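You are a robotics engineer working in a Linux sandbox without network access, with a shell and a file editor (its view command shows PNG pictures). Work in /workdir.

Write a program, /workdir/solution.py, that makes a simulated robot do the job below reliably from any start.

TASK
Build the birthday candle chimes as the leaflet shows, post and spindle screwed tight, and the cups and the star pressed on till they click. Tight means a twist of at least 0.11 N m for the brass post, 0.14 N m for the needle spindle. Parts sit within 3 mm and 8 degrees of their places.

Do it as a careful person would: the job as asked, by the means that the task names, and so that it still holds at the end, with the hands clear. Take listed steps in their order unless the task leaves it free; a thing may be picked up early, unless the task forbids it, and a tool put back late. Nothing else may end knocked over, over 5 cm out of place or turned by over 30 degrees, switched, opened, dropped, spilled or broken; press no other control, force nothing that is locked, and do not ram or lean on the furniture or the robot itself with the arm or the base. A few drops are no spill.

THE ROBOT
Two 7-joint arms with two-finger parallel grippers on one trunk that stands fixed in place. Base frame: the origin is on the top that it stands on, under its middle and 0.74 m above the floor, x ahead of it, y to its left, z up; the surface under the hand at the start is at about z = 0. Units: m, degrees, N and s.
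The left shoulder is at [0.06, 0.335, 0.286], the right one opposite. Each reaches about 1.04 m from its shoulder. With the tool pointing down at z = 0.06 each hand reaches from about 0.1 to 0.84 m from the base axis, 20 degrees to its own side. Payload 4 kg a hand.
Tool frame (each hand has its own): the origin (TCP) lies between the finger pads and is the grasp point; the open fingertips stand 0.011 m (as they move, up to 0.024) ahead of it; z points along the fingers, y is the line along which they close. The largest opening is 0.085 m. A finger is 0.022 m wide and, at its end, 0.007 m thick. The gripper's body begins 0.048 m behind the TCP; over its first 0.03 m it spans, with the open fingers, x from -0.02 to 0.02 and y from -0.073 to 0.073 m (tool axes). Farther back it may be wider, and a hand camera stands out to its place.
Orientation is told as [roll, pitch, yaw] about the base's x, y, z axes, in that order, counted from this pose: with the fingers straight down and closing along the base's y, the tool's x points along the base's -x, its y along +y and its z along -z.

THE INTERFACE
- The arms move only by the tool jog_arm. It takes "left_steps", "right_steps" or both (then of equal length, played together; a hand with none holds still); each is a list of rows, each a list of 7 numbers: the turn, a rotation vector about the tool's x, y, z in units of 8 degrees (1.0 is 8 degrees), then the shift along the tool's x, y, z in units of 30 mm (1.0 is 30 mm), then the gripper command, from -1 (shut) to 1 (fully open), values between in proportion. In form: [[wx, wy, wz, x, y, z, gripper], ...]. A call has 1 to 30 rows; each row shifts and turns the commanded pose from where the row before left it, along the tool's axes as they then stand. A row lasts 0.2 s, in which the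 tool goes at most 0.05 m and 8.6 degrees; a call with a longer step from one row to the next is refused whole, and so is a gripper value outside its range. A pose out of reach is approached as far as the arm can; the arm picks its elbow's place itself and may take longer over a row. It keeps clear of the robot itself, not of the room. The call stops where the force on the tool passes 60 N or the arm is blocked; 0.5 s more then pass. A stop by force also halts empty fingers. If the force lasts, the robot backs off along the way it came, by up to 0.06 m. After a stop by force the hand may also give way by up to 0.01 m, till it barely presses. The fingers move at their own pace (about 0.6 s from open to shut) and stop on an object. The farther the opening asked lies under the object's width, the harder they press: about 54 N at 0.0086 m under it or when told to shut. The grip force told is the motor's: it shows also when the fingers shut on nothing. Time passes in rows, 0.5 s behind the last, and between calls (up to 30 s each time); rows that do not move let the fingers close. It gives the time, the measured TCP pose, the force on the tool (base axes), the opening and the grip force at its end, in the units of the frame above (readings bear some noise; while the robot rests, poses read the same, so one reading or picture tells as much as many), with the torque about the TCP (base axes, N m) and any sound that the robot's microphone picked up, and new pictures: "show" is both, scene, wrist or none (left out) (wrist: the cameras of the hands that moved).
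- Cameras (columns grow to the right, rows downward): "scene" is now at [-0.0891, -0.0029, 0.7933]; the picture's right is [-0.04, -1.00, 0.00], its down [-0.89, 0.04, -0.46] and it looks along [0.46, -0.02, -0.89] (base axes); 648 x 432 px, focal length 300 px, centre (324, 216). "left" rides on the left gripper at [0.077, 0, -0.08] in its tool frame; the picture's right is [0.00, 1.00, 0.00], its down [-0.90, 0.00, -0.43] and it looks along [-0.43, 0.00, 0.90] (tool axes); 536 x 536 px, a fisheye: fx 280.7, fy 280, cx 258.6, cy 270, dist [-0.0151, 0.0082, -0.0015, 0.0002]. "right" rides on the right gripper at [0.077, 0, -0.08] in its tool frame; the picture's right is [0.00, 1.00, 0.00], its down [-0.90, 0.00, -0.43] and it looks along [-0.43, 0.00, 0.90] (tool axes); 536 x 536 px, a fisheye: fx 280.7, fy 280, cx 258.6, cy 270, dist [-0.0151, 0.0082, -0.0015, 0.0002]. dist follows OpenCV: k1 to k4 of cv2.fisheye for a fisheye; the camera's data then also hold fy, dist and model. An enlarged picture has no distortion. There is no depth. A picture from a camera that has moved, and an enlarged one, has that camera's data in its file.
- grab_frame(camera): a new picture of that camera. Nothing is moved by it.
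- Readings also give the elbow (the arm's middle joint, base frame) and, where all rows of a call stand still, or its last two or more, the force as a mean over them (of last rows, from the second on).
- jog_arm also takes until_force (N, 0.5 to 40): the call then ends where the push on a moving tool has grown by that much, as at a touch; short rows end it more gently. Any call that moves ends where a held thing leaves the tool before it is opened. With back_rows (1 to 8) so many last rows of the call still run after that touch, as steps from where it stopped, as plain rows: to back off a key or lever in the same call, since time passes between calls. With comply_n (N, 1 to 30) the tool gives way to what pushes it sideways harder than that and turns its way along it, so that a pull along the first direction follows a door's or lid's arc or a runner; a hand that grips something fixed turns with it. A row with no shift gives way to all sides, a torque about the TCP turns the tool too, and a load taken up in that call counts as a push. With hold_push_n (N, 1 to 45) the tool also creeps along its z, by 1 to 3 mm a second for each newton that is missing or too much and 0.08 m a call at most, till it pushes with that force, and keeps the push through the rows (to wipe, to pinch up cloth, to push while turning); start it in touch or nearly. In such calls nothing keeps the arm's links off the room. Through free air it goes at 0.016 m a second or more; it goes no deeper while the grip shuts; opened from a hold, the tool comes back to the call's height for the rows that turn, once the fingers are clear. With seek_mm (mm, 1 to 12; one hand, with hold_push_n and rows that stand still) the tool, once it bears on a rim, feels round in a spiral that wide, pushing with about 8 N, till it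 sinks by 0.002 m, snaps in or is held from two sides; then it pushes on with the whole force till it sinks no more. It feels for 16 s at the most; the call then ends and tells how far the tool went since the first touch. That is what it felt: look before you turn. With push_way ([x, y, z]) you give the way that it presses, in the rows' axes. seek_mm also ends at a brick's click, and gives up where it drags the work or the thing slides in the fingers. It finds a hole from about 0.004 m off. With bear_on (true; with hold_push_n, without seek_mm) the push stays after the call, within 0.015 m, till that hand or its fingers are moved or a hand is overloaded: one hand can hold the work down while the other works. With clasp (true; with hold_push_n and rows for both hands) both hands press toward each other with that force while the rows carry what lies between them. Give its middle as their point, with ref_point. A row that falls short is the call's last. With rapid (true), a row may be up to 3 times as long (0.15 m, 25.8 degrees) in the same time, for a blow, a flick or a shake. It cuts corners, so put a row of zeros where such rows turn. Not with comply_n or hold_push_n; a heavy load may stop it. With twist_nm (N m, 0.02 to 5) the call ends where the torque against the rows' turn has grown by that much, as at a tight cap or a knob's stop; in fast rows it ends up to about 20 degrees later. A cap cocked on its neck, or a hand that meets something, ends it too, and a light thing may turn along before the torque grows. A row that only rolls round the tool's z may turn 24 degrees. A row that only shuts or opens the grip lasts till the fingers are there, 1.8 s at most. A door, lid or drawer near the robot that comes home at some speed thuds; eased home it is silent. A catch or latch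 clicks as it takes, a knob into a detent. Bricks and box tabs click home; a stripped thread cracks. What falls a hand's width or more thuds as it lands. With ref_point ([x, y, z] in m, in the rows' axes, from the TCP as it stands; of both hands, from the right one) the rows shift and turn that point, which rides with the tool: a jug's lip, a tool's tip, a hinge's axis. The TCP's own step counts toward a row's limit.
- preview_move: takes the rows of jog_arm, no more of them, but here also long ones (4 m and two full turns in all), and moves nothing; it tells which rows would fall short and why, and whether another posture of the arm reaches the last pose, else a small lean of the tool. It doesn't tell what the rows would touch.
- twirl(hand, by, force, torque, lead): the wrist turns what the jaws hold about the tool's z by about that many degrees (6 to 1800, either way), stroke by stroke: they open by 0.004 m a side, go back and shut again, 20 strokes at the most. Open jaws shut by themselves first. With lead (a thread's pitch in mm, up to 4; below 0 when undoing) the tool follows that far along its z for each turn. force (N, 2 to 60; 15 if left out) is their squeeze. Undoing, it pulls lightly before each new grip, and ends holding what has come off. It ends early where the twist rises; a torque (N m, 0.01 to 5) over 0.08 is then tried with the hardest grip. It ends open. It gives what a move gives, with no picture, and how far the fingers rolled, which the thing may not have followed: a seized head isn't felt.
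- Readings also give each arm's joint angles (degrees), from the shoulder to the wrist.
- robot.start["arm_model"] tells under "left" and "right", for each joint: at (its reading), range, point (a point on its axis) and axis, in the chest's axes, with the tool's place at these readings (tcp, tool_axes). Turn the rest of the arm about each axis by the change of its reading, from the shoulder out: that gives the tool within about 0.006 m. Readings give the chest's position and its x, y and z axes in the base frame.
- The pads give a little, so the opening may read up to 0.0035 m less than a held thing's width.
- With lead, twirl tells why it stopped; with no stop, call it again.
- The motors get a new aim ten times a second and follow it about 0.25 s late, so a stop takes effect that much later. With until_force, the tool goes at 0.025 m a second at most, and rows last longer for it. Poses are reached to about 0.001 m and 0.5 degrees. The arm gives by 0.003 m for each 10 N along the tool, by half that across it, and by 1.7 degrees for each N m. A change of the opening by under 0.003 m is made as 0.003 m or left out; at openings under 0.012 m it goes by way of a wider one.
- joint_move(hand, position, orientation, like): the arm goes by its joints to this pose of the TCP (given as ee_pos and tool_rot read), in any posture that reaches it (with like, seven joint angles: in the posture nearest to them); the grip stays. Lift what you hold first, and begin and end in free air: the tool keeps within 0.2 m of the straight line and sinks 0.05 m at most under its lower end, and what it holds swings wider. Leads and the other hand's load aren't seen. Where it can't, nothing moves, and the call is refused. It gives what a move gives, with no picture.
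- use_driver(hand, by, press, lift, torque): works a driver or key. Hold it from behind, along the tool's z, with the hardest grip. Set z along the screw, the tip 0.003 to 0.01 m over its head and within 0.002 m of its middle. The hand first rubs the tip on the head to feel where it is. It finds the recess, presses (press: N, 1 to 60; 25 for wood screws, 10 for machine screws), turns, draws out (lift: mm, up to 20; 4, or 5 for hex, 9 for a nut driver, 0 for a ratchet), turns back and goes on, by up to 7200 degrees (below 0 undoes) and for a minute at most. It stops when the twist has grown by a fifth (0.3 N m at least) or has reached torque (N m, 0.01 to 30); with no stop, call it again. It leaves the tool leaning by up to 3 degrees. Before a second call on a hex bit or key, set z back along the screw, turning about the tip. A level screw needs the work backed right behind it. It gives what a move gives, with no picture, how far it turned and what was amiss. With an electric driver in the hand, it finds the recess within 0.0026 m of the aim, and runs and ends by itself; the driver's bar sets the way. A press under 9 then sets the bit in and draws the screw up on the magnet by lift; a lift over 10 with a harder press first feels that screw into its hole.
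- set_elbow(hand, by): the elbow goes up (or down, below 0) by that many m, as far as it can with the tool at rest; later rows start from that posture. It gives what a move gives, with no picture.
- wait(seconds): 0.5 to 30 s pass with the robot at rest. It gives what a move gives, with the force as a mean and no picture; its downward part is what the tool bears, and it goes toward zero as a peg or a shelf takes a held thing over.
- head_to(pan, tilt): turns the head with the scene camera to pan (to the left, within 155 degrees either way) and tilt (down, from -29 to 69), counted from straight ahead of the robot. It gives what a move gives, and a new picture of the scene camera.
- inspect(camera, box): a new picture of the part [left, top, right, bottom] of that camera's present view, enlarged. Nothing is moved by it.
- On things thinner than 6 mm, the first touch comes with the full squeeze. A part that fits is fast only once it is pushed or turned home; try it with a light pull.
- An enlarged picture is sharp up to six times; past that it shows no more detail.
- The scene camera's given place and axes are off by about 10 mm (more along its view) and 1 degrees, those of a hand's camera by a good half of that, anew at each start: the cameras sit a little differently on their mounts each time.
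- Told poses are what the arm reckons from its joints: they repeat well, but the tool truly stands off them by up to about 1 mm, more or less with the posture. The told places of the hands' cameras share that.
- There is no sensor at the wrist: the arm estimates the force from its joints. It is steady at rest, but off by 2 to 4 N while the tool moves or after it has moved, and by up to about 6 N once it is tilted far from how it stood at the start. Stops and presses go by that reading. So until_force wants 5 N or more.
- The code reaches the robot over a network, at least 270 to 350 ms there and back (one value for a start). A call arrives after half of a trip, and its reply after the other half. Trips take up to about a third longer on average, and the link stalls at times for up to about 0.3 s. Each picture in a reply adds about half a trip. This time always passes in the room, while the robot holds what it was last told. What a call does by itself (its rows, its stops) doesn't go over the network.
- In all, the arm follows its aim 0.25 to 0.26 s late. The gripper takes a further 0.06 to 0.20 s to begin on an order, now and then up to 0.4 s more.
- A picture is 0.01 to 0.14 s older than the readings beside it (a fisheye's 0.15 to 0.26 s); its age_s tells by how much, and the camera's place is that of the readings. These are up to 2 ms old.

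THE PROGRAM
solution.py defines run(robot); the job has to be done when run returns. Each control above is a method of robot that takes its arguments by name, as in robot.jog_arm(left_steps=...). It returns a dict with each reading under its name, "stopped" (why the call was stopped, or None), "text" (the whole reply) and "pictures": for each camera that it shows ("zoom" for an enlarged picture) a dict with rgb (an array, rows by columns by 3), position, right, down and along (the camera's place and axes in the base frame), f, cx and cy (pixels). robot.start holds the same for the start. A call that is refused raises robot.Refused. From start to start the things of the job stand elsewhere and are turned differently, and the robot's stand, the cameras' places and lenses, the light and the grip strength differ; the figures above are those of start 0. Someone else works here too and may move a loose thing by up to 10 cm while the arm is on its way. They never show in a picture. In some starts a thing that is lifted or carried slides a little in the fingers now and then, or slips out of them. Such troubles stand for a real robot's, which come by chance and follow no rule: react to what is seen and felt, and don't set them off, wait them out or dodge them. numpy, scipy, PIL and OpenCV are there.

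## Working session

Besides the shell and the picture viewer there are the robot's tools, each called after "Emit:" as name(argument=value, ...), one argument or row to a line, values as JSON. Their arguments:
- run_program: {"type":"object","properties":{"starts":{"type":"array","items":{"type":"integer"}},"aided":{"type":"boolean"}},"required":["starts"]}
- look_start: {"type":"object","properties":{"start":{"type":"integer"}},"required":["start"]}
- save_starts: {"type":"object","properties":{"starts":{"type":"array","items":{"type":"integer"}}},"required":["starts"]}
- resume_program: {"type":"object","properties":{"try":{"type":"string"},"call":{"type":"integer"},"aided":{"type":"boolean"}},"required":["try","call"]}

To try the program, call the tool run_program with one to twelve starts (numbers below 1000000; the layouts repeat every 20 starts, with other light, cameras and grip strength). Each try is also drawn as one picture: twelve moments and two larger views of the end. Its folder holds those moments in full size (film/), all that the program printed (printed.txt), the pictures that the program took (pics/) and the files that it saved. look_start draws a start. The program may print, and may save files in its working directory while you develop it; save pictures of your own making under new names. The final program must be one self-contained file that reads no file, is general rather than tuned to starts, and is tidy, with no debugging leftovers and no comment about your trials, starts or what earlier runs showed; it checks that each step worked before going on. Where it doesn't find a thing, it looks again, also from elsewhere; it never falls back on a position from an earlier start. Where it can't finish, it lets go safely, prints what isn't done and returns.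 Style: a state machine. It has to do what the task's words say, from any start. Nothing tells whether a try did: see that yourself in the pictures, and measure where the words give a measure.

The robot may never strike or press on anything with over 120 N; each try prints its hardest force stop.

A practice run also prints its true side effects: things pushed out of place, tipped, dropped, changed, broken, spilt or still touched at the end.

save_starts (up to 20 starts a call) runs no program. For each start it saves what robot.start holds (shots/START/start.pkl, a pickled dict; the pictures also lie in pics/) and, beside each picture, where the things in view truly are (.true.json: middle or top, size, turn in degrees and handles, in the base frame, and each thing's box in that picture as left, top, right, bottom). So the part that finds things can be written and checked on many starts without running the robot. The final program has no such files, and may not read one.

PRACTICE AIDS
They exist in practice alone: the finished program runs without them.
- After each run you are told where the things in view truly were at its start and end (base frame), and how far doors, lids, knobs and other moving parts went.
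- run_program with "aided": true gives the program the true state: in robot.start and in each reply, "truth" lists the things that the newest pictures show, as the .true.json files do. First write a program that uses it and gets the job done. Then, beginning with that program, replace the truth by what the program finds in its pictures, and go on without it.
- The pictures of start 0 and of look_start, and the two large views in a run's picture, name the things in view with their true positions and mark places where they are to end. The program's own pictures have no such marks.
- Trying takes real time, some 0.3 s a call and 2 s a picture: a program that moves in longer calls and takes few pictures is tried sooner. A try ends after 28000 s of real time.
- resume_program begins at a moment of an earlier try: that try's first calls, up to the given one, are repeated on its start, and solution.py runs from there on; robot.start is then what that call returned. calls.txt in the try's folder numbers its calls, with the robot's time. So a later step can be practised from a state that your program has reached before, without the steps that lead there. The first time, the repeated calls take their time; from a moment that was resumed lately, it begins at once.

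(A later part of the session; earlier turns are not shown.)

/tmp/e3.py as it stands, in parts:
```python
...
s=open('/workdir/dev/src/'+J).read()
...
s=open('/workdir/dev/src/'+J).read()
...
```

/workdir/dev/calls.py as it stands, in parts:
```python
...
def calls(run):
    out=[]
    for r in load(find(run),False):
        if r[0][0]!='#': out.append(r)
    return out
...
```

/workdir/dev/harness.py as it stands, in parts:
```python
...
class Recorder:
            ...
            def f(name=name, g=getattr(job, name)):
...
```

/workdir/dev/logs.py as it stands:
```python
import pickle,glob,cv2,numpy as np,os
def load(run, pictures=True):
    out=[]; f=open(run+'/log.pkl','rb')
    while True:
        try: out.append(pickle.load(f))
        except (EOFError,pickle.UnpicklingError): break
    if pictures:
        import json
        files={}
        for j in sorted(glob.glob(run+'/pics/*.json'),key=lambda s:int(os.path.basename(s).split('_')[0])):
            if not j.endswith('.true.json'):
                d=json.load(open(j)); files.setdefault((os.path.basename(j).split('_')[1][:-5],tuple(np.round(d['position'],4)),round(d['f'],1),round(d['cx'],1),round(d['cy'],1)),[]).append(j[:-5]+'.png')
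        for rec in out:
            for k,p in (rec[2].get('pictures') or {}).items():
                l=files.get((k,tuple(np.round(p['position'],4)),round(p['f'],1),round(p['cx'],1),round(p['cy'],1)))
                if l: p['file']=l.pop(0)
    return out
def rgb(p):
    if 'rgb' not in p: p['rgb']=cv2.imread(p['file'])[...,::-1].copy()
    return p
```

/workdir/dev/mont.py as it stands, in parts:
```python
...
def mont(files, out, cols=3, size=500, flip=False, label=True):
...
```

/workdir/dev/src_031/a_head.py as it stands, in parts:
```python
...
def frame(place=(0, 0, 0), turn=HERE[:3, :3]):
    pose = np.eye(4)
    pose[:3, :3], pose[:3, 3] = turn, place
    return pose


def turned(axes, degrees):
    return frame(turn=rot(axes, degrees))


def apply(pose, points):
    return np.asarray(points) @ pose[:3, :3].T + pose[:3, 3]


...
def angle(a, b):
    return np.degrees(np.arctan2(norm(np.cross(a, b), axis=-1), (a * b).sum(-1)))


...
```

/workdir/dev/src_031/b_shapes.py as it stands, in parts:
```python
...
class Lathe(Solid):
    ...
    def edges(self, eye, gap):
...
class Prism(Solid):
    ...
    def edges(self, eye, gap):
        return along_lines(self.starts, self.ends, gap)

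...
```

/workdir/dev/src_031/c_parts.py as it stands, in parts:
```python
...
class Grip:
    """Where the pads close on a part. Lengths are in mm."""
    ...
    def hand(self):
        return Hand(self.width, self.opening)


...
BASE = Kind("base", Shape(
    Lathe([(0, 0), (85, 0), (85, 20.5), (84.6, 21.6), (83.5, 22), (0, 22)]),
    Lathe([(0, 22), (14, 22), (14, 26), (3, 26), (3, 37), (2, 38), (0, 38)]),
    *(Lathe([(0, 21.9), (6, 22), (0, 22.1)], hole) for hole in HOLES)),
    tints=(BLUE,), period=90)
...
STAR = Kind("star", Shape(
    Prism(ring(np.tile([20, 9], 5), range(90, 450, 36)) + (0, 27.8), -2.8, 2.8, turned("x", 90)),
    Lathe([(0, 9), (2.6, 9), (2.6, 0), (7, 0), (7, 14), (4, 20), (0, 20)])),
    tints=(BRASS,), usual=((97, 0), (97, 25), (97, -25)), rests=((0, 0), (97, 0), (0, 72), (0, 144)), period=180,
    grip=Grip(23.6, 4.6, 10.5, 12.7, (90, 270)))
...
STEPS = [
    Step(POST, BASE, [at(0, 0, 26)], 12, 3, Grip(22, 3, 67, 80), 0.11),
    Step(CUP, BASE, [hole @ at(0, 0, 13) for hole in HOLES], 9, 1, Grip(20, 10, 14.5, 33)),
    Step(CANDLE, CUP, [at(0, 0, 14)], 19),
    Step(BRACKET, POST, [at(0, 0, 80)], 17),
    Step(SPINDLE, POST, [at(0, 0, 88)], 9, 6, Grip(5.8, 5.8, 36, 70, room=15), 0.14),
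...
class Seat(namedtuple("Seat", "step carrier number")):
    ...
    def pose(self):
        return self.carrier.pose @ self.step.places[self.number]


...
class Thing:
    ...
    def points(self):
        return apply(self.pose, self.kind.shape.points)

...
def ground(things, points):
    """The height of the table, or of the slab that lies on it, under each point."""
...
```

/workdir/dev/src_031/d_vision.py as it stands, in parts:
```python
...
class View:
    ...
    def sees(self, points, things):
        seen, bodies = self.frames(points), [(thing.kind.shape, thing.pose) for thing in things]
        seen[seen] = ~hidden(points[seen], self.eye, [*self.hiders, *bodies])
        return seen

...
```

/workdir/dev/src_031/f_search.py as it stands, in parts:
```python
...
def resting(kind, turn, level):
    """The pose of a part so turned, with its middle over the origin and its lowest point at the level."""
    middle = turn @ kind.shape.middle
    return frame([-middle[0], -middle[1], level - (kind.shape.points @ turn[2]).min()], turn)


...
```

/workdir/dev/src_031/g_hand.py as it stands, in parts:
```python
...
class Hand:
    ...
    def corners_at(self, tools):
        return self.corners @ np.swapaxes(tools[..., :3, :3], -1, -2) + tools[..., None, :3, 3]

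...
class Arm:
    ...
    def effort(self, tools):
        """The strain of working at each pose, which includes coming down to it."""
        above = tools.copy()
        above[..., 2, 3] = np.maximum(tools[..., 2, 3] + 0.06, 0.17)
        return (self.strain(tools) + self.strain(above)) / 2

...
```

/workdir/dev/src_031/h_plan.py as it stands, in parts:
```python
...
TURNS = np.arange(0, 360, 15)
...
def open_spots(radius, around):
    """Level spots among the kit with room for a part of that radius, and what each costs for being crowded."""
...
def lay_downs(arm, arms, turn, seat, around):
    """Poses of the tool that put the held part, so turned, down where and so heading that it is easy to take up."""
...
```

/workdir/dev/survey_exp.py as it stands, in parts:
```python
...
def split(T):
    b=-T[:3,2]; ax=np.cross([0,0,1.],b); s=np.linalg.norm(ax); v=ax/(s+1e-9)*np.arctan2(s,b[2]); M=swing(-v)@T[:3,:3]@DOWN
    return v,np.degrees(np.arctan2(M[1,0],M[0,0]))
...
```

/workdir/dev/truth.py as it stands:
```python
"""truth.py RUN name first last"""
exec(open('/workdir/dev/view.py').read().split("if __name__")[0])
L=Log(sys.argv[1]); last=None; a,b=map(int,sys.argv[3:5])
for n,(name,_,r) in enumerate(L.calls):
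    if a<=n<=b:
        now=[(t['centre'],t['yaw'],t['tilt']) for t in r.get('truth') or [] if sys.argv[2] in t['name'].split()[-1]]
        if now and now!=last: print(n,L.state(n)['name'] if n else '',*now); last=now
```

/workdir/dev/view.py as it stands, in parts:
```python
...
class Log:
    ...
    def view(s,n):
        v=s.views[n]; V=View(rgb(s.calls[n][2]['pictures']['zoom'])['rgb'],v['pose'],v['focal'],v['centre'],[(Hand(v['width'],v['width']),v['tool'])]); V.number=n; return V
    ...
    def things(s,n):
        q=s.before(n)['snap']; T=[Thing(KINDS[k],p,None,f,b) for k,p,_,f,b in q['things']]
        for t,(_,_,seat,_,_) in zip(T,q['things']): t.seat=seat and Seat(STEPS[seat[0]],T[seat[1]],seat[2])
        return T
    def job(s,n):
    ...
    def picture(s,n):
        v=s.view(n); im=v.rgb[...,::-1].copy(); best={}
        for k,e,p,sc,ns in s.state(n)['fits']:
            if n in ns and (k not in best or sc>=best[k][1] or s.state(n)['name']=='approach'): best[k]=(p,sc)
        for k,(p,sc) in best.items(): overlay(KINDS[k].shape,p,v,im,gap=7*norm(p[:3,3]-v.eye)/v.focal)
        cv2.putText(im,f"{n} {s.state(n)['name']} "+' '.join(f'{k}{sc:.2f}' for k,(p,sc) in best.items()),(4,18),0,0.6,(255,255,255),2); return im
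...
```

```bash
cd /workdir; cat dev/view.py; cat dev/calls.py; ls runs | tail -30; tail -60 runs/031_start95/trace.txt | cut -c1-200
```

```text
"""view.py RUN out first last : overlays of the best fit of each kind on the pictures of those calls"""
exec(open('/workdir/dev/data.py').read())
from calls import find
KINDS={k.name:k for k in (BASE,BRACKET,WHEEL,POST,CANDLE,BELL,CUP,SPINDLE,STAR,BOARD,RACK)}
class Log:
    def __init__(s,run):
        s.dir=find(run); s.calls=[]; s.views={}; s.states=[]; cards=None
        for name,args,r,*_ in load(s.dir):
            if name=='#view': s.views[r['number']]=r
            elif name=='#state':
                cards=r['snap']['cards'] if r['snap']['cards'] is not None else cards; r['snap']['cards']=cards; s.states.append(r)
            else: s.calls.append((name,args,r))
    def view(s,n):
        v=s.views[n]; V=View(rgb(s.calls[n][2]['pictures']['zoom'])['rgb'],v['pose'],v['focal'],v['centre'],[(Hand(v['width'],v['width']),v['tool'])]); V.number=n; return V
    def state(s,n): return next(q for q in s.states if q['calls'][0]<n<=q['calls'][1])
    def before(s,n): return [q for q in s.states if q['calls'][1]<n][-1]
    def things(s,n):
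        q=s.before(n)['snap']; T=[Thing(KINDS[k],p,None,f,b) for k,p,_,f,b in q['things']]
        for t,(_,_,seat,_,_) in zip(T,q['things']): t.seat=seat and Seat(STEPS[seat[0]],T[seat[1]],seat[2])
        return T
    def job(s,n):
        class R: start=None; Refused=Exception
        R.start=dict(s.calls[0][2]); R.start['pictures']={h:dict(p,rgb=np.zeros((536,536,3))) for h,p in R.start['pictures'].items()}
        job=Job(R); q=s.before(n)['snap']; job.things=T=s.things(n); get=lambda i:None if i is None else T[i]
        job.base,job.part,job.cards,job.arm,job.lay=T[0],get(q['part']),q['cards'],job.arms[q['arm']],q['lay']
        job.seat=q['seat'] and Seat(STEPS[q['seat'][0]],T[q['seat'][1]],q['seat'][2])
        last=[r for _,_,r in s.calls[:s.before(n)['calls'][1]+1] if 'left_ee_pos' in r][-1]
        for a,d in zip(job.arms,q['arms']): a.note(last); a.camera,a.opening,a.held,a.load,a.calibrated=d['camera'],d['opening'],d['held'],get(d['load']),d['calibrated']
        return job
    def picture(s,n):
        v=s.view(n); im=v.rgb[...,::-1].copy(); best={}
        for k,e,p,sc,ns in s.state(n)['fits']:
            if n in ns and (k not in best or sc>=best[k][1] or s.state(n)['name']=='approach'): best[k]=(p,sc)
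        for k,(p,sc) in best.items(): overlay(KINDS[k].shape,p,v,im,gap=7*norm(p[:3,3]-v.eye)/v.focal)
        cv2.putText(im,f"{n} {s.state(n)['name']} "+' '.join(f'{k}{sc:.2f}' for k,(p,sc) in best.items()),(4,18),0,0.6,(255,255,255),2); return im
if __name__=='__main__':
    L=Log(sys.argv[1]); ns=[int(x) for x in sys.argv[3:]]; ns=ns if len(ns)==2 else [min(L.views,key=lambda v:abs(v-n)) for n in ns]; ns=[n for n in L.views if ns[0]<=n<=ns[1]] if len(ns)==2 else ns
    mont([L.picture(n) for n in ns],sys.argv[2],min(len(ns),4 if len(ns)>6 else 3),400 if len(ns)>6 else 500)
"""calls.py RUN first last [t]"""
import sys,glob,re; sys.path.insert(0,'/workdir/dev')
from logs import load
import numpy as np
np.set_printoptions(suppress=True,linewidth=200)
def find(run): return glob.glob(f'/workdir/runs/{run}*')[0] if '_' not in run else glob.glob(f'/workdir/runs/*_start{run.split("_")[1]}')[-1] if run[0]=='_' else f'/workdir/runs/{run}'
def calls(run):
    out=[]
    for r in load(find(run),False):
        if r[0][0]!='#': out.append(r)
    return out
if __name__=='__main__':
    C=calls(sys.argv[1]); a,b=map(int,sys.argv[2:4])
    for n in range(a,min(b+1,len(C))):
        name,args,r=C[n][:3]; h=args.get('hand') or args.get('camera') or ('left' if 'left_steps' in args else 'right')
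        rows=np.array(args.get(h+'_steps',np.zeros((0,7)))); opts={k:(np.round(v,2).tolist()) for k,v in args.items() if not k.endswith('steps') and k not in('hand','camera','box','push_way')}
        s=f'{n} {name[:7]} {h[0]} '
        if len(rows): s+=f'{len(rows)}r d={np.round(rows[:,3:6].sum(0)*30,1).tolist()} w={np.round(rows[:,:3].sum(0)*8,1).tolist()} g{(rows[-1,6]+1)*42.5:.1f} '
        s+=str(opts or '').replace("'","")
        if h+'_ee_pos' in r: s+=f" t{r['time']:.0f} p={np.round(np.array(r[h+'_ee_pos'])*1e3,1).tolist()} r={r[h+'_tool_rot']} F={r[h+'_contact_force']} Tz={r[h+'_ft_torque'][2]} w{r[h+'_width']*1e3:.1f}/{r[h+'_finger_force']:.0f}"
        if r.get('stopped'): s+=' STOP '+r['stopped'][:70]
        if 'refused' in r: s+=' REFUSED '+r['refused'][:200]
        m=re.search('heard:.*',r.get('text','')); s+=' '+m.group(0)[:60] if m else ''
        if name=='preview_move': s+=r.get('text','')[:40 if 'every row' in r.get('text','') else 260].replace('\n',' ')
        print(s.replace(', ',' '))
        if len(sys.argv)>4: print('    ',' | '.join(l for l in r.get('text','').split('\n') if not re.match(r'(left|right|chest|head|time)',l))[:500])
026_start63
026_start65
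026_start69
027_start63
028_start57
029_start80
029_start81
029_start82
029_start83
029_start84
029_start85
029_start86
029_start87
029_start88
029_start89
029_start90
029_start91
030_start87
031_start104
031_start110
031_start85
031_start90
031_start92
031_start93
031_start94
031_start95
031_start96
031_start97
031_start98
031_start99
 1024 #586 l pick     bell     cpu 0.0  -> CARRY
 1033 #589 l carry    bell     cpu 0.3 bas0.60 -> INSERT
 1037 #592 l insert   bell     cpu 0.3 bel0.70 bel0.70 bel0.70 bra0.67 -> CHECK
 1049 #599 l check    bell     cpu 0.2 bel0.80 -> CHOOSE
 1049 #600 r choose   wheel    cpu 0.1  -> FIND
 1056 #602 r find     wheel    cpu 1.6 whe0.73 whe0.50 whe0.44 whe0.89 whe0.72 whe0.50 whe0.44 -> PLAN
 1060 #607 r plan     wheel    cpu 2.0 cost 0.2 -> APPROACH
 1060 #609 r approach wheel    cpu 0.9 whe0.68 whe0.36 whe0.22 whe0.11 whe0.73 -> PICK
 1070 #613 r pick     wheel    cpu 0.0  -> CARRY
 1078 #616 r carry    wheel    cpu 0.4 bas0.64 -> INSERT
 1085 #619 r insert   wheel    cpu 0.5 whe0.68 whe0.68 whe0.68 spi0.79 -> CHECK
 1097 #626 r check    wheel    cpu 0.5 whe0.67 whe0.17 whe0.17 -> CHOOSE
 1097 #627 r choose   star     cpu 0.0  -> FIND
 1097 #627 r find     star     cpu 1.5 sta0.47 sta0.52 sta0.52 sta0.42 sta0.49 sta0.45 sta0.45 -> PLAN
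 1104 #632 l plan     star     cpu 2.3 cost 4.7* -> APPROACH
 1113 #635 l approach star     cpu 0.8 sta0.46 sta0.46 sta0.42 sta0.51 -> PICK
 1125 #640 l pick     star     cpu 0.0  -> SET_DOWN
 1134 #643 l set_down star     cpu 0.4  -> TROUBLE the left arm finds no way there
 1134 #643 l recover  star     cpu 0.0  -> SET_DOWN
 1138 #645 l set_down star     cpu 0.6  -> TROUBLE the left arm finds no way there
 1138 #645 l recover  star     cpu 0.0  -> SET_DOWN
 1142 #647 l set_down star     cpu 0.4  -> TROUBLE the left arm finds no way there
 1142 #647 l recover  star     cpu 0.0  -> SET_DOWN
 1145 #649 l set_down star     cpu 0.5  -> TROUBLE the left arm finds no way there
 1145 #649 l recover  star     cpu 0.0  -> SET_DOWN
 1149 #651 l set_down star     cpu 0.7  -> TROUBLE the left arm finds no way there
 1149 #651 l recover  star     cpu 0.0  -> SET_DOWN
 1154 #653 l set_down star     cpu 0.8  -> TROUBLE the left arm finds no way there
 1154 #653 l recover  star     cpu 0.0  -> SET_DOWN
 1158 #655 l set_down star     cpu 0.4  -> TROUBLE the left arm finds no way there
 1158 #655 l recover  star     cpu 0.0  -> SET_DOWN
 1162 #657 l set_down star     cpu 0.8  -> TROUBLE the left arm finds no way there
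 1162 #657 l recover  star     cpu 0.0  -> SET_DOWN
 1166 #659 l set_down star     cpu 0.6  -> TROUBLE the left arm finds no way there
 1166 #659 l recover  star     cpu 0.0  -> SET_DOWN
 1170 #661 l set_down star     cpu 0.7  -> TROUBLE the left arm finds no way there
 1170 #661 l recover  star     cpu 0.0  -> SET_DOWN
 1174 #663 l set_down star     cpu 0.5  -> TROUBLE the left arm finds no way there
 1174 #663 l recover  star     cpu 0.0  -> SET_DOWN
 1178 #665 l set_down star     cpu 0.6  -> TROUBLE the left arm finds no way there
 1178 #665 l recover  star     cpu 0.0  -> SET_DOWN
 1182 #667 l set_down star     cpu 0.5  -> TROUBLE the left arm finds no way there
 1182 #667 l recover  star     cpu38.6  -> SET_DOWN
 1186 #669 l set_down star     cpu 0.6  -> TROUBLE the left arm finds no way there
 1186 #669 l recover  star     cpu 0.0  -> SET_DOWN
 1190 #671 l set_down star     cpu 0.4  -> TROUBLE the left arm finds no way there
 1190 #671 l recover  star     cpu 0.0  -> SET_DOWN
 1194 #673 l set_down star     cpu 0.6  -> TROUBLE the left arm finds no way there
 1194 #673 l recover  star     cpu 0.0  -> SET_DOWN
 1198 #675 l set_down star     cpu 0.7  -> TROUBLE the left arm finds no way there
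 1198 #675 l recover  star     cpu 0.0  -> SET_DOWN
 1202 #677 l set_down star     cpu 0.7  -> TROUBLE the left arm finds no way there
 1202 #677 l recover  star     cpu 0.0  -> SET_DOWN
 1206 #679 l set_down star     cpu 0.7  -> TROUBLE the left arm finds no way there
 1206 #679 l recover  star     cpu 0.0  -> SET_DOWN
 1210 #681 l set_down star     cpu 0.5  -> TROUBLE the left arm finds no way there
 1210 #681 l recover  star     cpu 0.0  -> SET_DOWN
 1214 #683 l set_down star     cpu 0.6  -> TROUBLE the left arm finds no way there
 1214 #683 l recover  star     cpu 0.0  -> SET_DOWN
 1218 #685 l set_down star     cpu 0.6  -> TROUBLE the left arm finds no way there
```

```bash
cd /workdir; cat dev/data.py | head -30; cat > /tmp/t95.py <<'E'
exec(open('/workdir/dev/view.py').read().split("if __name__")[0])
np.set_printoptions(suppress=True,precision=3,linewidth=200)
L=Log('031_start95'); job=L.job(644); arm=job.arm; part=arm.load
print('tilt',part.tilt,'lay tilt',angle(job.lay[:,2],Z),'tool lean',angle(arm.pose[:3,2],-Z),'width',arm.width)
around=job.around(); kind=part.kind; hold=Grip(arm.width); turn=job.lay
spots,costs=open_spots(kind.shape.radius,around)
print(len(spots),np.isfinite(costs).sum())
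places = np.array([frame(spot) for spot in spots]).reshape(-1, 1, 4, 4) @ [turned("z", yaw) for yaw in TURNS]
tools = places @ resting(kind, turn, 0) @ inv(arm.held)
print('lean at lay',angle(tools[0,0,:3,2],-Z),'effort finite',np.isfinite(arm.effort(tools)).sum(), 'lowest corner',hold.hand.corners_at(tools[0,0])[:,2].min())
print(len(lay_downs(arm,job.arms,job.lay,job.seat,around)))
print(len(lay_downs(arm,job.arms,part.pose[:3,:3],job.seat,around)))
mont([L.picture(n) for n in L.views if 627<=n<=641],'/tmp/v95.png',3,500)
E
OMP_NUM_THREADS=1 python3 /tmp/t95.py; python3 dev/truth.py 031_start95 star 626 646; cat dev/src/f_search.py
```

```text
import sys,glob,json,pickle; sys.path.insert(0,'/workdir/dev')
from logs import load,rgb
from mont import mont
def build(*names):
    src=''.join(open(f).read() for f in sorted(glob.glob('/workdir/dev/src/*.py')) if not names or f.split('/')[-1][0] in names)
    return src
exec(compile(build(),'src','exec'))
np.set_printoptions(suppress=True,linewidth=170,precision=3)
def told(p): return frame(p['position'],Rotation.from_matrix(np.c_[p['right'],p['down'],p['along']]).as_matrix())
def mk(p,fix=HERE): 
    rgb(p); return View(p['rgb'],told(p)@fix,p['f'],(p['cx']-.5,p['cy']-.5))
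RUNS={int(r.split('start')[-1]):r for r in glob.glob('/workdir/runs/01[89]_*')}
def zooms(s): return [r[2]['pictures']['zoom'] for r in load(RUNS[s]) if r[0]=='inspect']
def truths(s):
    th={}
    for c in ['scene','left','right']:
        for t in json.load(open(f'/workdir/shots/{s%20}/pics/000_{c}.true.json'))['things']: th[(t['name'],tuple(t['centre']))]=t
    return list(th.values())
def overheads(s,fix=(HERE,HERE),pixel=0.00075):
    z=zooms(s); return [from_above([mk(p,fix[k>0]) for p in z[4*k:4*k+4]],np.array([0.06,y-0.27]),np.array([0.62,y+0.27]),pixel) for k,y in enumerate((0.42,0,-0.43))]
def overlay(shape,pose,view,img=None,scale=1,col=(0,255,0),gap=None,others=()):
    im=cv2.resize(view.rgb[...,::-1],None,fx=scale,fy=scale,interpolation=cv2.INTER_CUBIC) if img is None else img
    p,_=shape.edges(apply(inv(pose),view.eye),gap or 4*norm(pose[:3,3]-view.eye)/view.focal/scale); P=apply(pose,p); P=P[view.sees(P,others)]
    for u,v in (view.project(P)+.5)*scale-.5: cv2.circle(im,(int(u*16),int(v*16)),10,col,-1,cv2.LINE_AA,4)
    return im

CAM=frame([0.077,0,-0.0804], Rotation.from_matrix(np.array([[0,1,0],[-0.9026,0,-0.4305],[-0.4305,0,0.9026]]).T).as_matrix())
import os
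FIXES=pickle.load(open('/workdir/dev/fixes.pkl','rb'))
def zooms(s):
tilt 97.08773170665171 lay tilt 97.28178149234094 tool lean 37.42105065210215 width 22.9
89 84
lean at lay 37.22776152460536 effort finite 946 lowest corner -0.00341745200598113
0
0
626 insert ([0.268, -0.4, 0.011], 17.0, 110)
642 pick ([0.267, -0.4, 0.011], 19.0, 110)
643 pick ([0.267, -0.399, 0.041], 19.0, 110)
644 recover ([0.267, -0.4, 0.041], 19.0, 110)
645 recover ([0.267, -0.399, 0.071], 19.0, 110)


def tints_of(rgb):
    """For each of the parts' colours, how well each pixel has it, from 0 to 1."""
    red, green, blue = np.log(cv2.GaussianBlur(rgb, (0, 0), 0.8).astype(np.float32) + 2).transpose(2, 0, 1)
    green, blue, lit = green - red, blue - green, red > 3
    yellow = green - blue / 2.2
    wood = np.median(yellow[lit & (blue < -0.4)]) if (lit & (blue < -0.4)).any() else 0
    margins = [(yellow - wood - 0.08) / 0.08, np.minimum(-0.66 - green, green - blue + 0.1) / 0.12,
               np.minimum(-0.72 - green, blue - green) / 0.12, np.minimum((blue + 0.45) / 0.3, (0.08 - blue) / 0.1),
               (blue - 0.02) / 0.08]
    return np.clip(0.5 + np.array(margins), 0, 1) * lit


def edge_maps(view):
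    """For each of eight directions, how clear an edge lies at or beside each pixel, from 0 to 1."""
    maps = []
    for nx, ny in ring(1, np.arange(8) * 22.5).astype(np.float32):
        strength = edge_strength(view.gradient(1.0), nx, ny)
        step = np.array([round(ny), round(nx)])
        crest = (strength >= np.roll(strength, step, (0, 1))) & (strength >= np.roll(strength, -step, (0, 1)))
        clear = crest * strength ** 2 / (strength ** 2 + 1)
        maps.append(np.maximum(cv2.dilate(clear, np.ones((3, 3))), 0.5 * cv2.dilate(clear, np.ones((5, 5)))))
    return np.array(maps)


def resting(kind, turn, level):
    """The pose of a part so turned, with its middle over the origin and its lowest point at the level."""
    middle = turn @ kind.shape.middle
    return frame([-middle[0], -middle[1], level - (kind.shape.points @ turn[2]).min()], turn)


@functools.cache
def template(shape, way):
    """Sixty of the edge points that are seen from afar along this way, and their directions."""
    way = unit(np.array(way))
    points, ways = shape.edges(shape.middle + 0.35 * way, shape.radius / 20)
    length = np.cumsum(norm(np.cross(ways, way), axis=1))
    chosen = np.searchsorted(length, (np.arange(60) + 0.5) / 60 * length[-1])
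    return points[chosen], ways[chosen]


def match(kind, pose, view, maps, tile):
    """Slides a resting part over a straight-down view's edge maps. Yields the scores and poses at the peaks."""
    margin = (maps.shape[1] - view.size[1]) // 2
    windows = np.lib.stride_tricks.sliding_window_view(maps, (tile, tile), (1, 2))
    height = np.median(apply(pose, kind.shape.points)[:, 2])

    def placed(pixel):
        return frame(view.on_level(np.array([pixel]), height)[0] * [1, 1, 0]) @ pose

    for corner in itertools.product(*(range(0, size, tile) for size in view.size)):
        centred = placed(np.add(corner, tile // 2))
        way = unit((view.eye - apply(centred, kind.shape.middle)) @ pose[:3, :3])
        points, ways = template(kind.shape, tuple(np.round(7 * way)))
        pixels, ahead = view.project(apply(centred, [points, points + MM * ways]))
        directions = np.round(heading((ahead - pixels).T) / 22.5 + 4).astype(int) % 8
        columns, rows = np.clip(pixels + 0.5 + margin - tile // 2, 0, np.array(windows.shape[2:0:-1]) - 1).astype(int).T
        scores = windows[directions, rows, columns].sum(0, dtype=np.uint16)
        least = 0.35 * 255 * len(points)
        if scores.max() > least:
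            peaks = (scores > least) & (scores == cv2.dilate(scores, np.ones((9, 9))))
            for row, column in np.argwhere(peaks):
                yield scores[row, column] / 255 / len(points), placed(np.add(corner, (column, row)))


class Sight:
    """The pictures taken from one place, of the table about a spot."""

    def __init__(self, views, spot, span):
        self.views = views
        self.overhead = functools.cache(lambda pixel: from_above(views, spot[:2] - span, spot[:2] + span, pixel))
        self.edges = functools.cache(lambda pixel: edge_maps(self.overhead(pixel)))
        self.tints = functools.cache(lambda pixel: tints_of(self.overhead(pixel).rgb))

    def cards(self, pixel):
        """The outlines, in pixels, of the leaflets that stand behind the work."""
        view = self.overhead(pixel)
        white = np.uint8(self.tints(pixel)[WHITE] > 0.95)
        white[max(0, int(view.project([0.42, 0, 0])[1])):] = 0
        for step, size in (cv2.MORPH_CLOSE, 0.006), (cv2.MORPH_OPEN, 0.018):
            white = cv2.morphologyEx(white, step, np.ones([int(size / pixel) | 1] * 2))
        outlines = cv2.findContours(white, cv2.RETR_EXTERNAL, cv2.CHAIN_APPROX_SIMPLE)[0]
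        return [cv2.convexHull(outline)[:, 0] for outline in outlines if cv2.contourArea(outline) * pixel ** 2 > 0.001]

    def card_points(self):
        """Points on the leaflets, which lean back from their lower edges."""
        feet = [self.overhead(0.00125).on_level(outline, 0) for outline in self.cards(0.00125)]
        feet = np.vstack([np.zeros((0, 3)), *(along_lines(foot, np.roll(foot, 1, 0), 0.015)[0] for foot in feet)])
        return (feet + np.arange(0, 0.26, 0.015)[:, None, None] * [0.6, 0, 1]).reshape(-1, 3)

    def candidates(self, kind, rests, known):
        """Scores and rough poses of what looks like the kind and is none of the known things."""
        pixel = 0.00125 if kind.shape.radius < 0.06 else 0.0025
        view = self.overhead(pixel)
        tint = cv2.dilate(self.tints(pixel)[list(kind.tints)].max(0), np.ones((5, 5)))
        taken = np.zeros(tint.shape, np.uint8)
        cv2.fillPoly(taken, self.cards(pixel), 1)
        for thing in known:
            points = thing.points
            points = points[view.frames(points) & (points[:, 2] > (0.024 if thing.kind in SLABS else -1))]
            taken[tuple(view.project(points).round().astype(int).T[::-1])] = 1
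        taken = cv2.dilate(taken, np.ones((5, 5)))
        weighted = np.uint8(self.edges(pixel) * (55 + 200 * tint) * (1 - 0.8 * taken))
        maps = np.pad(weighted, ((0, 0), (150, 150), (150, 150)))
        for rest in rests:
            period = 360 if any(rest) else kind.period
            sway = kind.shape.radius * (1 if kind.period else np.sin(np.radians(rest[1])))
            for yaw in np.linspace(0, period, int(np.radians(period) * sway / (3.5 * pixel)) + 1, endpoint=False):
                pose = resting(kind, rot("xyz", [*rest, yaw]), 0.006)
                heights = apply(pose, kind.shape.points)[:, 2]
                tile = int(np.clip(1.5 * (view.eye[2] - heights.mean()) / heights.std(), 20, 112))
                yield from match(kind, pose, view, maps, tile)


def discover(kind, count, rests, sights, known):
    """Up to so many things of the kind in the sights, apart from the known ones, each with its views."""
    rough = [(score, pose, sight) for sight in sights for score, pose in sight.candidates(kind, rests, known)]
    rough.sort(key=lambda candidate: -candidate[0])
    spots, fits = [], []
    for score, pose, sight in rough:
        if score < 0.6 * rough[0][0]:
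            break
        marks = apply(pose, [kind.shape.middle, kind.shape.middle + 0.02 * Z])
        tried = next((spot for spot in spots if norm(spot[0][1][0] - marks[0]) < 0.02), [])
        if not tried and len(spots) < count + 3:
            spots.append(tried)
        elif len(tried) in (0, 3) or any(s is sight and norm(marks - m, axis=1).max() < 0.007 for s, m in tried):
            continue
        tried.append((sight, marks))
        views = [view for view in sight.views if view.frames(marks).any()] or sight.views
        found = fit(kind.shape, pose, known_to([5, 5, 10], [12, 12, 8], lever=marks[0] - pose[:3, 3]), views)
        fits.append((score + found.score, Thing(kind, found.pose), views))
    things = []
    for score, thing, views in sorted(fits, key=lambda found: -found[0]):
        if score > 1.1 and all(norm(thing.middle[:2] - other.middle[:2]) > 0.02 for other, _ in things):
            things.append((thing, views))
    return things[:count]


def nearest_rest(kind, pose):
    """The pose tipped about the part's middle into the nearest way in which it can lie flat."""
    spins = rot("z", np.arange(0, 360, kind.period or 2)[:, None])
    ups = (rot("xy", kind.rests)[:, 2] @ spins).reshape(-1, 3) @ pose[:3, :3].T
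    middle = frame(kind.shape.middle)
    return tipped(pose @ middle, ups[ups[:, 2].argmax()], Z) @ inv(middle)


def grounded(kind, pose, eye, level):
    """The pose moved along the line of sight till the part touches the level, and the lever to where it does."""
    for _ in range(3):
        points = apply(pose, kind.shape.points)
        heights = points[:, 2] - level(points)
        lever = points[heights.argmin()] - pose[:3, 3]
        way = apply(pose, kind.shape.middle) - eye
        pose = frame(-way / way[2] * heights.min()) @ pose
    return pose, lever


def locate(kind, guess, views, others):
    """Fits a loose part. One picture tells its distance badly, so the ways in which it may rest are tried."""
    def refined(start, level, shift, turn):
        pose, lever = grounded(kind, start, views[-1].eye, level)
        return fit(kind.shape, pose, known_to(shift, turn, lever=lever), views, others, 2 * MM)

    top = functools.partial(ground, others)
    free = fit(kind.shape, guess, known_to([4, 4, 6], 8, lever=guess[:3, :3] @ kind.shape.middle), views, others)
    sunk = grounded(kind, free.pose, views[-1].eye, top)[0][2, 3] > free.pose[2, 3] + 3 * MM
    options = [(0, refined(free.pose, top, [2, 2, 0.5], 3)), (-0.3 if sunk else -0.16, free)]
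    flat = nearest_rest(kind, free.pose)
    if apart(flat, free.pose)[1] < 35:
        options.append((0.06, refined(flat, top, [2, 2, 0.1], [0.3, 0.3, 4])))
        if kind.holder and angle(flat[:3, 2], Z) < 1:
            options.append((0.1, refined(flat, lambda _: kind.holder * MM, [2, 2, 0.1], [0.5, 0.5, 4])))
    odds, found = max(options, key=lambda option: option[0] + option[1].score)
    return found._replace(score=found.score + min(odds, 0))


def holders(kind, parts, sights, others):
    """The board under the bracket or the rack under the candles, which lie one way round or the other."""
    if kind is BRACKET and parts:
        holder, spot, way = BOARD, parts[0].pose[:3, 3], parts[0].pose[:3, 0]
    elif kind is CANDLE and len(parts) > 1:
        a, b = max(itertools.combinations([part.middle for part in parts], 2), key=lambda pair: norm(pair[0] - pair[1]))
        holder, spot, way = RACK, (a + b) / 2, b - a
    else:
        return []
    views = [view for sight in sights for view in sight.views]
    guesses = [frame(spot * [1, 1, 0], rot("z", heading(way) + turn)) for turn in (0, 180)]
    prior = known_to([4, 4, 0.1], [0.05, 0.05, 2])
    fits = [fit(holder.shape, guess, prior, views, others, 8 * MM) for guess in guesses]
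    return [Thing(holder, max(fits, key=lambda found: found.score).pose)]
```

View /tmp/v95.png

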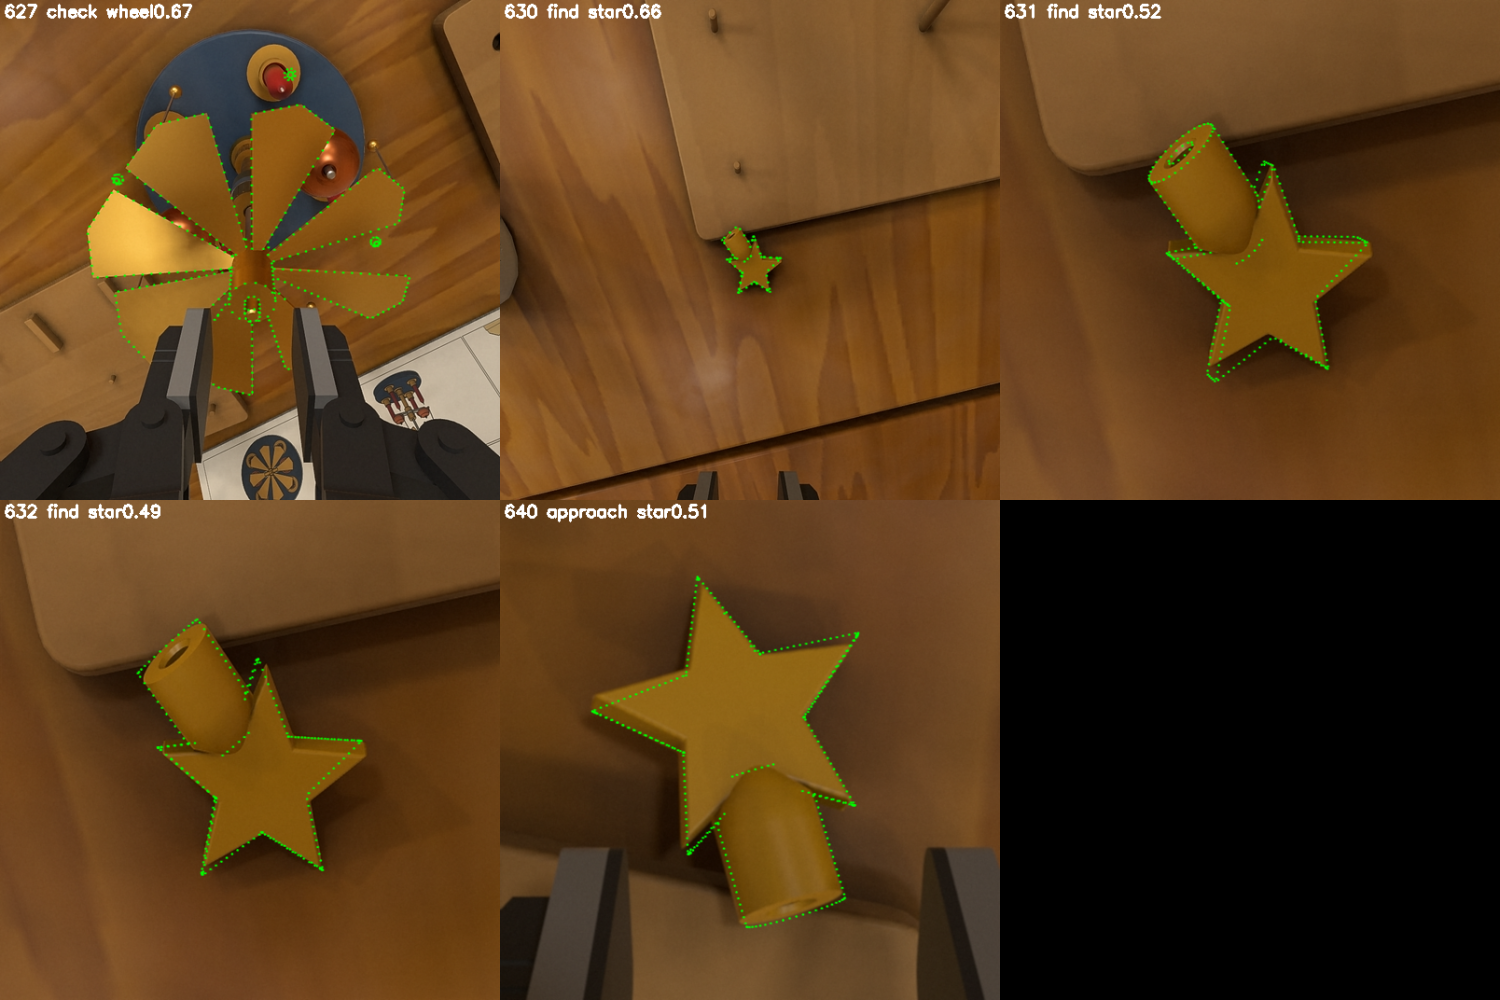

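```bash
cd /workdir; python3 dev/calls.py 031_start95 638 644; cat dev/truth.py; python3 dev/truth.py 031_start95 star 0 626 | awk 'NR<12'; cat >> /tmp/t95.py <<'E'
for n in (628,632,636,641,644):
    T=L.things(n); s=[t for t in T if t.kind is STAR][0]; print(n,s.middle,s.tilt,s.points[:,2].min(),ground(T,s.points).max(), s.pose[2,:3])
E
OMP_NUM_THREADS=1 python3 /tmp/t95.py | tail -5
```

```text
638 jog_arm l 30r d=[817.2 820.1 246.0] w=[-15.3 15.9 79.2] g32.6  t1122 p=[320.4 -329.1 332.0] r=[1.8 23.5 101.1] F=[-0.3 -0.4 1.9] Tz=0.24 w32.5/0
639 jog_arm l 9r d=[-79.8 65.7 256.5] w=[-0.1 1.3 4.2] g32.6  t1125 p=[261.6 -374.1 65.9] r=[0.2 24.9 96.5] F=[0.8 -1.3 0.9] Tz=-0.01 w32.5/0
640 inspect l 
641 jog_arm l 18r d=[-7.9 8.9 34.4] w=[10.0 10.8 5.5] g32.6 {until_force: 8} t1131 p=[259.4 -386.9 32.6] r=[-13.9 35.0 88.8] F=[0.3 0.7 0.7] Tz=0.17 w32.5/0
642 jog_arm l 1r d=[0.0 0.0 0.0] w=[0.0 0.0 0.0] g19.6  t1132 p=[259.2 -388.0 33.3] r=[-13.9 35.1 88.8] F=[0.6 0.5 0.7] Tz=0.0 w22.9/18
643 jog_arm l 5r d=[17.3 -5.9 -23.8] w=[-0.0 -0.0 -0.0] g19.6  t1134 p=[259.1 -387.6 63.7] r=[-13.9 35.1 88.8] F=[-0.5 -0.4 -0.6] Tz=-0.12 w22.9/17
644 wait r {seconds: 1} t1136 p=[239.9 -709.7 360.8] r=[0.3 0.3 -179.8] F=[-0.5 0.5 0.5] Tz=-0.28 w24.8/0
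"""truth.py RUN name first last"""
exec(open('/workdir/dev/view.py').read().split("if __name__")[0])
L=Log(sys.argv[1]); last=None; a,b=map(int,sys.argv[3:5])
for n,(name,_,r) in enumerate(L.calls):
    if a<=n<=b:
        now=[(t['centre'],t['yaw'],t['tilt']) for t in r.get('truth') or [] if sys.argv[2] in t['name'].split()[-1]]
        if now and now!=last: print(n,L.state(n)['name'] if n else '',*now); last=now
0  ([0.268, -0.399, 0.011], 17.0, 111)
435 pick ([0.268, -0.399, 0.011], 17.0, 110)
616 pick ([0.268, -0.4, 0.011], 17.0, 110)
628 [ 0.266 -0.398  0.01 ] 107.79752841829729 7.572407879493162e-05 0.012 [-0.172  0.936 -0.306]
632 [ 0.266 -0.398  0.01 ] 107.79752841829729 7.572407879493162e-05 0.012 [-0.172  0.936 -0.306]
636 [ 0.267 -0.399  0.011] 110.59831002570239 0.0001245617409628766 0.012 [-0.129  0.927 -0.352]
641 [ 0.268 -0.4    0.013] 97.28178149234094 0.007212087612241238 0.012 [ 0.004  0.992 -0.127]
644 [ 0.268 -0.4    0.043] 97.08773170665171 0.03774144619135523 0.012 [ 0.005  0.992 -0.123]
```

```bash
cd /workdir; cat dev/aims.py; echo ------; cat dev/hard.py; echo -----; cat dev/inserts.py; ls dev
```

```text
exec(open('/workdir/dev/view.py').read().split("if __name__")[0])
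want=sys.argv[1]
for d in sorted(sum((glob.glob(f'/workdir/runs/{a}_*') for a in sys.argv[2:]),[])):
    run=os.path.basename(d); L=Log(run)
    for k,s in enumerate(L.states):
        if s['name']!='insert' or not s['fits'] or s['fits'][0][0]!=want: continue
        (_,e,p,sc,ns),(_,_,p2,sc2,_)=s['fits'][:2]; q=p2 if sc2>sc+0.08 else p
        w=max(s['fits'][2:5],key=lambda f:f[3]); tool=L.views[ns[0]]['tool']
        tr=L.calls[w[4][0]][2].get('truth') or []; tr0=L.calls[ns[0]][2].get('truth') or []
        if k and run.endswith('XX'): print(tr)
        def mid(tr,name):
            for t in tr:
                if name in t['name']: return np.array(t.get('middle',t.get('centre',t.get('top'))))
        tw,ts=mid(tr,'wheel'),mid(tr0,'star'); tb=mid(tr,'base')
        if tw is None or ts is None: print(run,'no truth',[t['name'] for t in tr][:3]); continue
        fwd=unit(tool[:3,2]*[1,1,0]); side=np.cross(Z,fwd); P=lambda v:np.round([v@fwd*1e3,v@side*1e3],1)
        peg=apply(w[2],0.09*Z); before=apply(w[1],0.09*Z); sm=apply(q,STAR.shape.middle)
        calls=L.calls[s['calls'][0]+1:s['calls'][1]+1]; seeks=sum('seek_mm' in a for _,a,_ in calls)
        print(run,'lean %.0f'%angle(tool[:3,2],-Z),'peg-true',P(peg-tw),'prior-true',P(before-tw),'wheel-base',P(tw-tb) if tb is not None else '','star-true',P(sm-ts),'tilt %.1f'%angle(w[2][:3,2],Z),'sc %.2f'%w[3],'seeks',seeks,s['result'][-12:])
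------
exec(open('/workdir/dev/view.py').read().split("if __name__")[0])
import time
for a in sys.argv[1:]:
    run,n=a.split(':'); L=Log(run); n=int(n); job=L.job(n); part=job.part; t=time.time()
    print(run,n,L.state(n)['name'],part.kind.name,np.round(part.middle*1e3),'tilt %.0f'%angle(part.pose[:3,2],Z),'base',np.round(job.base.middle*1e3))
    for k,p in enumerate(job.options(job.around(part))):
        tool=part.pose@p.grasp
        print('   ',p.arm.side,'%.1f'%p.cost,'relay' if p.place is None else 'direct','w %.0f'%p.grip.width,'lean %.0f'%angle(tool[:3,2],-Z),'yaw %.0f'%lean_and_yaw(tool)[1],'strain %.1f'%p.arm.strain(tool))
        if k>6: break
    print('   %.0fs'%(time.time()-t))
-----
exec(open('/workdir/dev/view.py').read().split("if __name__")[0])
from collections import defaultdict
rows=defaultdict(list)
for d in sorted(sum((glob.glob(f'/workdir/runs/{a}_*') for a in sys.argv[1:]),[])):
    run=os.path.basename(d); L=Log(run)
    for k,s in enumerate(L.states):
        if s['name']!='insert' or not s['fits']: continue
        name=s['fits'][0][0]; sn=L.states[k-1]['snap']; held=sn['arms'][sn['arm']]['held']
        slant=angle(held[:3,2],-Z); (_,e,p,sc,ns),(_,_,p2,sc2,_)=s['fits'][:2]; tool=L.views[ns[0]]['tool']
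        q=p2 if sc2>sc+0.08 else p
        tw=between(inv(tool)@e,inv(tool)@q); foot=(q-e)[:3,3]; f=foot@tool[:3,:3]
        calls=L.calls[s['calls'][0]+1:s['calls'][1]+1]; seeks=sum('seek_mm' in a for _,a,_ in calls); n=len(s['fits'])//3
        rows[name].append((slant,np.degrees(tw[4]),norm(foot[:2])*1e3,seeks,n,sc2>sc+0.08,run[:3]+run[-3:],s['calls'][0]))
for name,R in rows.items():
    A=np.array([r[:6] for r in R],float)
    print(name,len(R),'pitch med %.1f sd %.1f'%(np.median(A[:,1]),1.48*np.median(abs(A[:,1]-np.median(A[:,1])))),'foot med %.1f'%np.median(A[:,2]),'seek',int((A[:,3]>0).sum()),'retry',int((A[:,4]>1).sum()),'slid',int(A[:,5].sum()))
    for r in R:
        if r[4]>1 or name=='candle' and r[0]>35: print('    slant %.0f pitch %.1f foot %.1f seeks %d tries %d slid %d %s #%d'%r)
ahead.py
aims.py
base.py
bias.py
both.sh
build.py
cal0.py
calls.py
data.py
drops.py
ed.py
fix0.pkl
fixes.pkl
found.pkl
geo.py
geo2.py
geo3.py
hard.py
harness.py
inserts.py
jumps.py
lib0.py
lib1.py
logs.py
mock.py
models1.py
mont.py
old_solution.py
pinches.py
recorder.py
selfcol.py
shapefit.py
src
src_020
src_021
src_022
src_025
src_026
src_029
src_031
src_ctx3
src_ctx4
src_ctx9
survey_exp.py
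tr.py
tr2.py
travel.py
trouble.py
true_poses.pkl
truth.py
twists.py
v0.py
view.py
```

```bash
cd /workdir; cat > dev/carriers.py <<'E'
"""carriers.py RUN...: the carrier's refit in aim against the prior and the truth; saves the cases"""
exec(open('/workdir/dev/view.py').read().split("if __name__")[0])
cases=[]
for d in sorted(sum((glob.glob(f'/workdir/runs/{a}_*') for a in sys.argv[1:]),[])):
    run=os.path.basename(d)
    try: L=Log(run)
    except Exception as e: continue
    for s in L.states:
        if s['name']!='insert' or not s['fits']: continue
        name=s['fits'][0][0]; step=next(st for st in STEPS if st.kind.name==name); kind=step.carrier
        F=[f for f in s['fits'] if f[0]==kind.name]
        if not F: continue
        n=F[0][4][0]; F=[f for f in F if f[4][0]==n]; _,e,p,sc,_=max(F,key=lambda f:f[3])
        held=[f for f in s['fits'] if f[0]==name and f[4][0]==n-1]; held=max(held,key=lambda f:f[3])
        tr=[t for k in range(max(0,n-4),n+1) for t in (L.calls[k][2].get('truth') or []) if kind.name in t['name'].split()[-1] or (kind is BASE and 'base' in t['name'])]
        m=lambda q:apply(q,kind.shape.middle)
        if not tr: continue
        t=min(tr[::-1],key=lambda t:norm(np.array(t['centre'])-m(e)))
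        T=L.things(n); 
        job=L.job(n); job.arm.load.pose=held[2]; carrier=job.seat.carrier; others=[o for o in job.things if o is not carrier]
        v=L.view(n); pts,_=kind.shape.edges(apply(inv(e),v.eye),kind.shape.radius/20); P=apply(e,pts)
        share=v.sees(P,others).mean()
        cases.append(dict(run=run,n=n,name=name,share=share,prior=(m(e)-t['centre'])*1e3,found=(m(p)-t['centre'])*1e3,shift=(m(p)-m(e))*1e3,score=sc,result=s['result']))
pickle.dump(cases,open('/tmp/carriers.pkl','wb'))
for name in dict.fromkeys(c['name'] for c in cases):
    C=[c for c in cases if c['name']==name]; g=lambda k:np.array([norm(c[k][:2]) for c in C]); pc=lambda a:np.round(np.percentile(a,[50,90,100]),1)
    print(name,len(C),'share',np.round(np.percentile([c['share'] for c in C],[0,10,50,90]),2),'prior',pc(g('prior')),'found',pc(g('found')),'shift',pc(g('shift')))
    for c in C:
        if norm(c['shift'][:2])>2 or c['share']<0.15: print('    ',c['run'],c['n'],'share %.2f'%c['share'],'prior',np.round(c['prior'],1),'found',np.round(c['found'],1),'sc %.2f'%c['score'],c['result'][-25:])
E
OMP_NUM_THREADS=1 python3 dev/carriers.py 029 031
```

```text
post 24 share [0.75 0.76 0.77 0.91] prior [0.6 1.1 1.4] found [0.6 1.2 1.6] shift [0.3 0.7 0.9]
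cup 97 share [0.42 0.51 0.61 0.72] prior [0.9 1.6 2.9] found [0.8 1.6 2.5] shift [0.4 0.7 1.8]
candle 96 share [0.87 0.88 0.89 0.91] prior [1.  1.8 2.9] found [0.8 1.4 2.1] shift [0.7 1.2 2.1]
     029_start86 493 share 0.92 prior [-0.8 -2.8 -0.5] found [ 0.4 -1.1 -0.2] sc 0.81 State.CHECK
bracket 24 share [0.1  0.14 0.18 0.23] prior [0.7 1.1 2. ] found [0.8 1.2 6.2] shift [0.5 0.8 6.1]
     029_start82 431 share 0.15 prior [-0.2  0.7 -0.5] found [-0.2  0.6 -0.4] sc 0.91 State.CHECK
     029_start83 432 share 0.10 prior [ 0.4 -0.6 -0.5] found [ 0.2 -0.  -0.4] sc 0.78 State.CHECK
     029_start86 524 share 0.13 prior [ 0.1 -1.  -0.5] found [-0.3 -0.3 -0.8] sc 0.80 State.CHECK
     029_start90 432 share 0.15 prior [ 0.4 -0.4 -0.5] found [ 0.3 -0.  -0.1] sc 0.80 State.CHECK
     029_start91 474 share 0.14 prior [-0.2 -0.9 -0.5] found [ 0.1 -1.1  0. ] sc 0.79 State.CHECK
     031_start104 427 share 0.14 prior [-1.1 -0.2 -0.5] found [-0.9  0.1  0. ] sc 0.80 State.CHECK
     031_start90 435 share 0.14 prior [ 0.2  0.5 -0.5] found [ 0.3 -0.  -0.1] sc 0.77 State.CHECK
     031_start92 439 share 0.12 prior [-0.2  0.8 -0.5] found [-0.4  0.1 -0. ] sc 0.78 State.CHECK
     031_start93 453 share 0.20 prior [ 0.5 -0.3 -0.5] found [ 4.3  4.5 -0.4] sc 0.75 State.CHECK
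spindle 24 share [0.17 0.56 0.85 0.86] prior [1.5 2.7 3. ] found [1.7 2.5 2.7] shift [0.5 0.8 1.1]
bell 45 share [0.08 0.17 0.52 0.82] prior [0.9 1.6 3.8] found [0.8 1.6 3. ] shift [0.8 1.4 2.2]
     029_start80 618 share 0.50 prior [-1.5  3.5 -0.3] found [-0.7  1.5 -0.3] sc 0.68 State.CHECK
     029_start83 618 share 0.10 prior [-0.5 -0.1 -0.2] found [-0.7  0.1 -0.1] sc 0.75 State.CHECK
     029_start85 649 share 0.12 prior [-0.2  1.8 -0.2] found [ 1.4  1.9 -0.2] sc 0.79 State.CHECK
     029_start89 647 share 0.08 prior [-0.4  1.1 -0.2] found [-0.3  0.2 -0. ] sc 0.88 State.CHECK
     029_start91 684 share 0.09 prior [ 0.1  0.7 -0.2] found [ 0.4 -0.1 -0.2] sc 0.65 State.CHECK
     031_start94 599 share 0.55 prior [-0.5  0.8 -0.2] found [-0.5 -1.3 -0. ] sc 0.72 State.CHECK
     031_start99 625 share 0.08 prior [ 1.2  0.5 -0.2] found [ 1.2  0.5 -0.2] sc 0.00 State.CHECK
wheel 22 share [0.   0.29 0.51 0.63] prior [0.6 1.2 1.6] found [0.6 1.  1.2] shift [0.3 0.6 0.9]
     029_start88 668 share 0.00 prior [0.4 0.4 0. ] found [0.4 0.4 0. ] sc 0.00 State.CHECK
star 19 share [0.33 0.42 0.5  1.  ] prior [1.2 2.1 2.5] found [1.2 1.8 2.1] shift [0.2 0.6 0.9]
```

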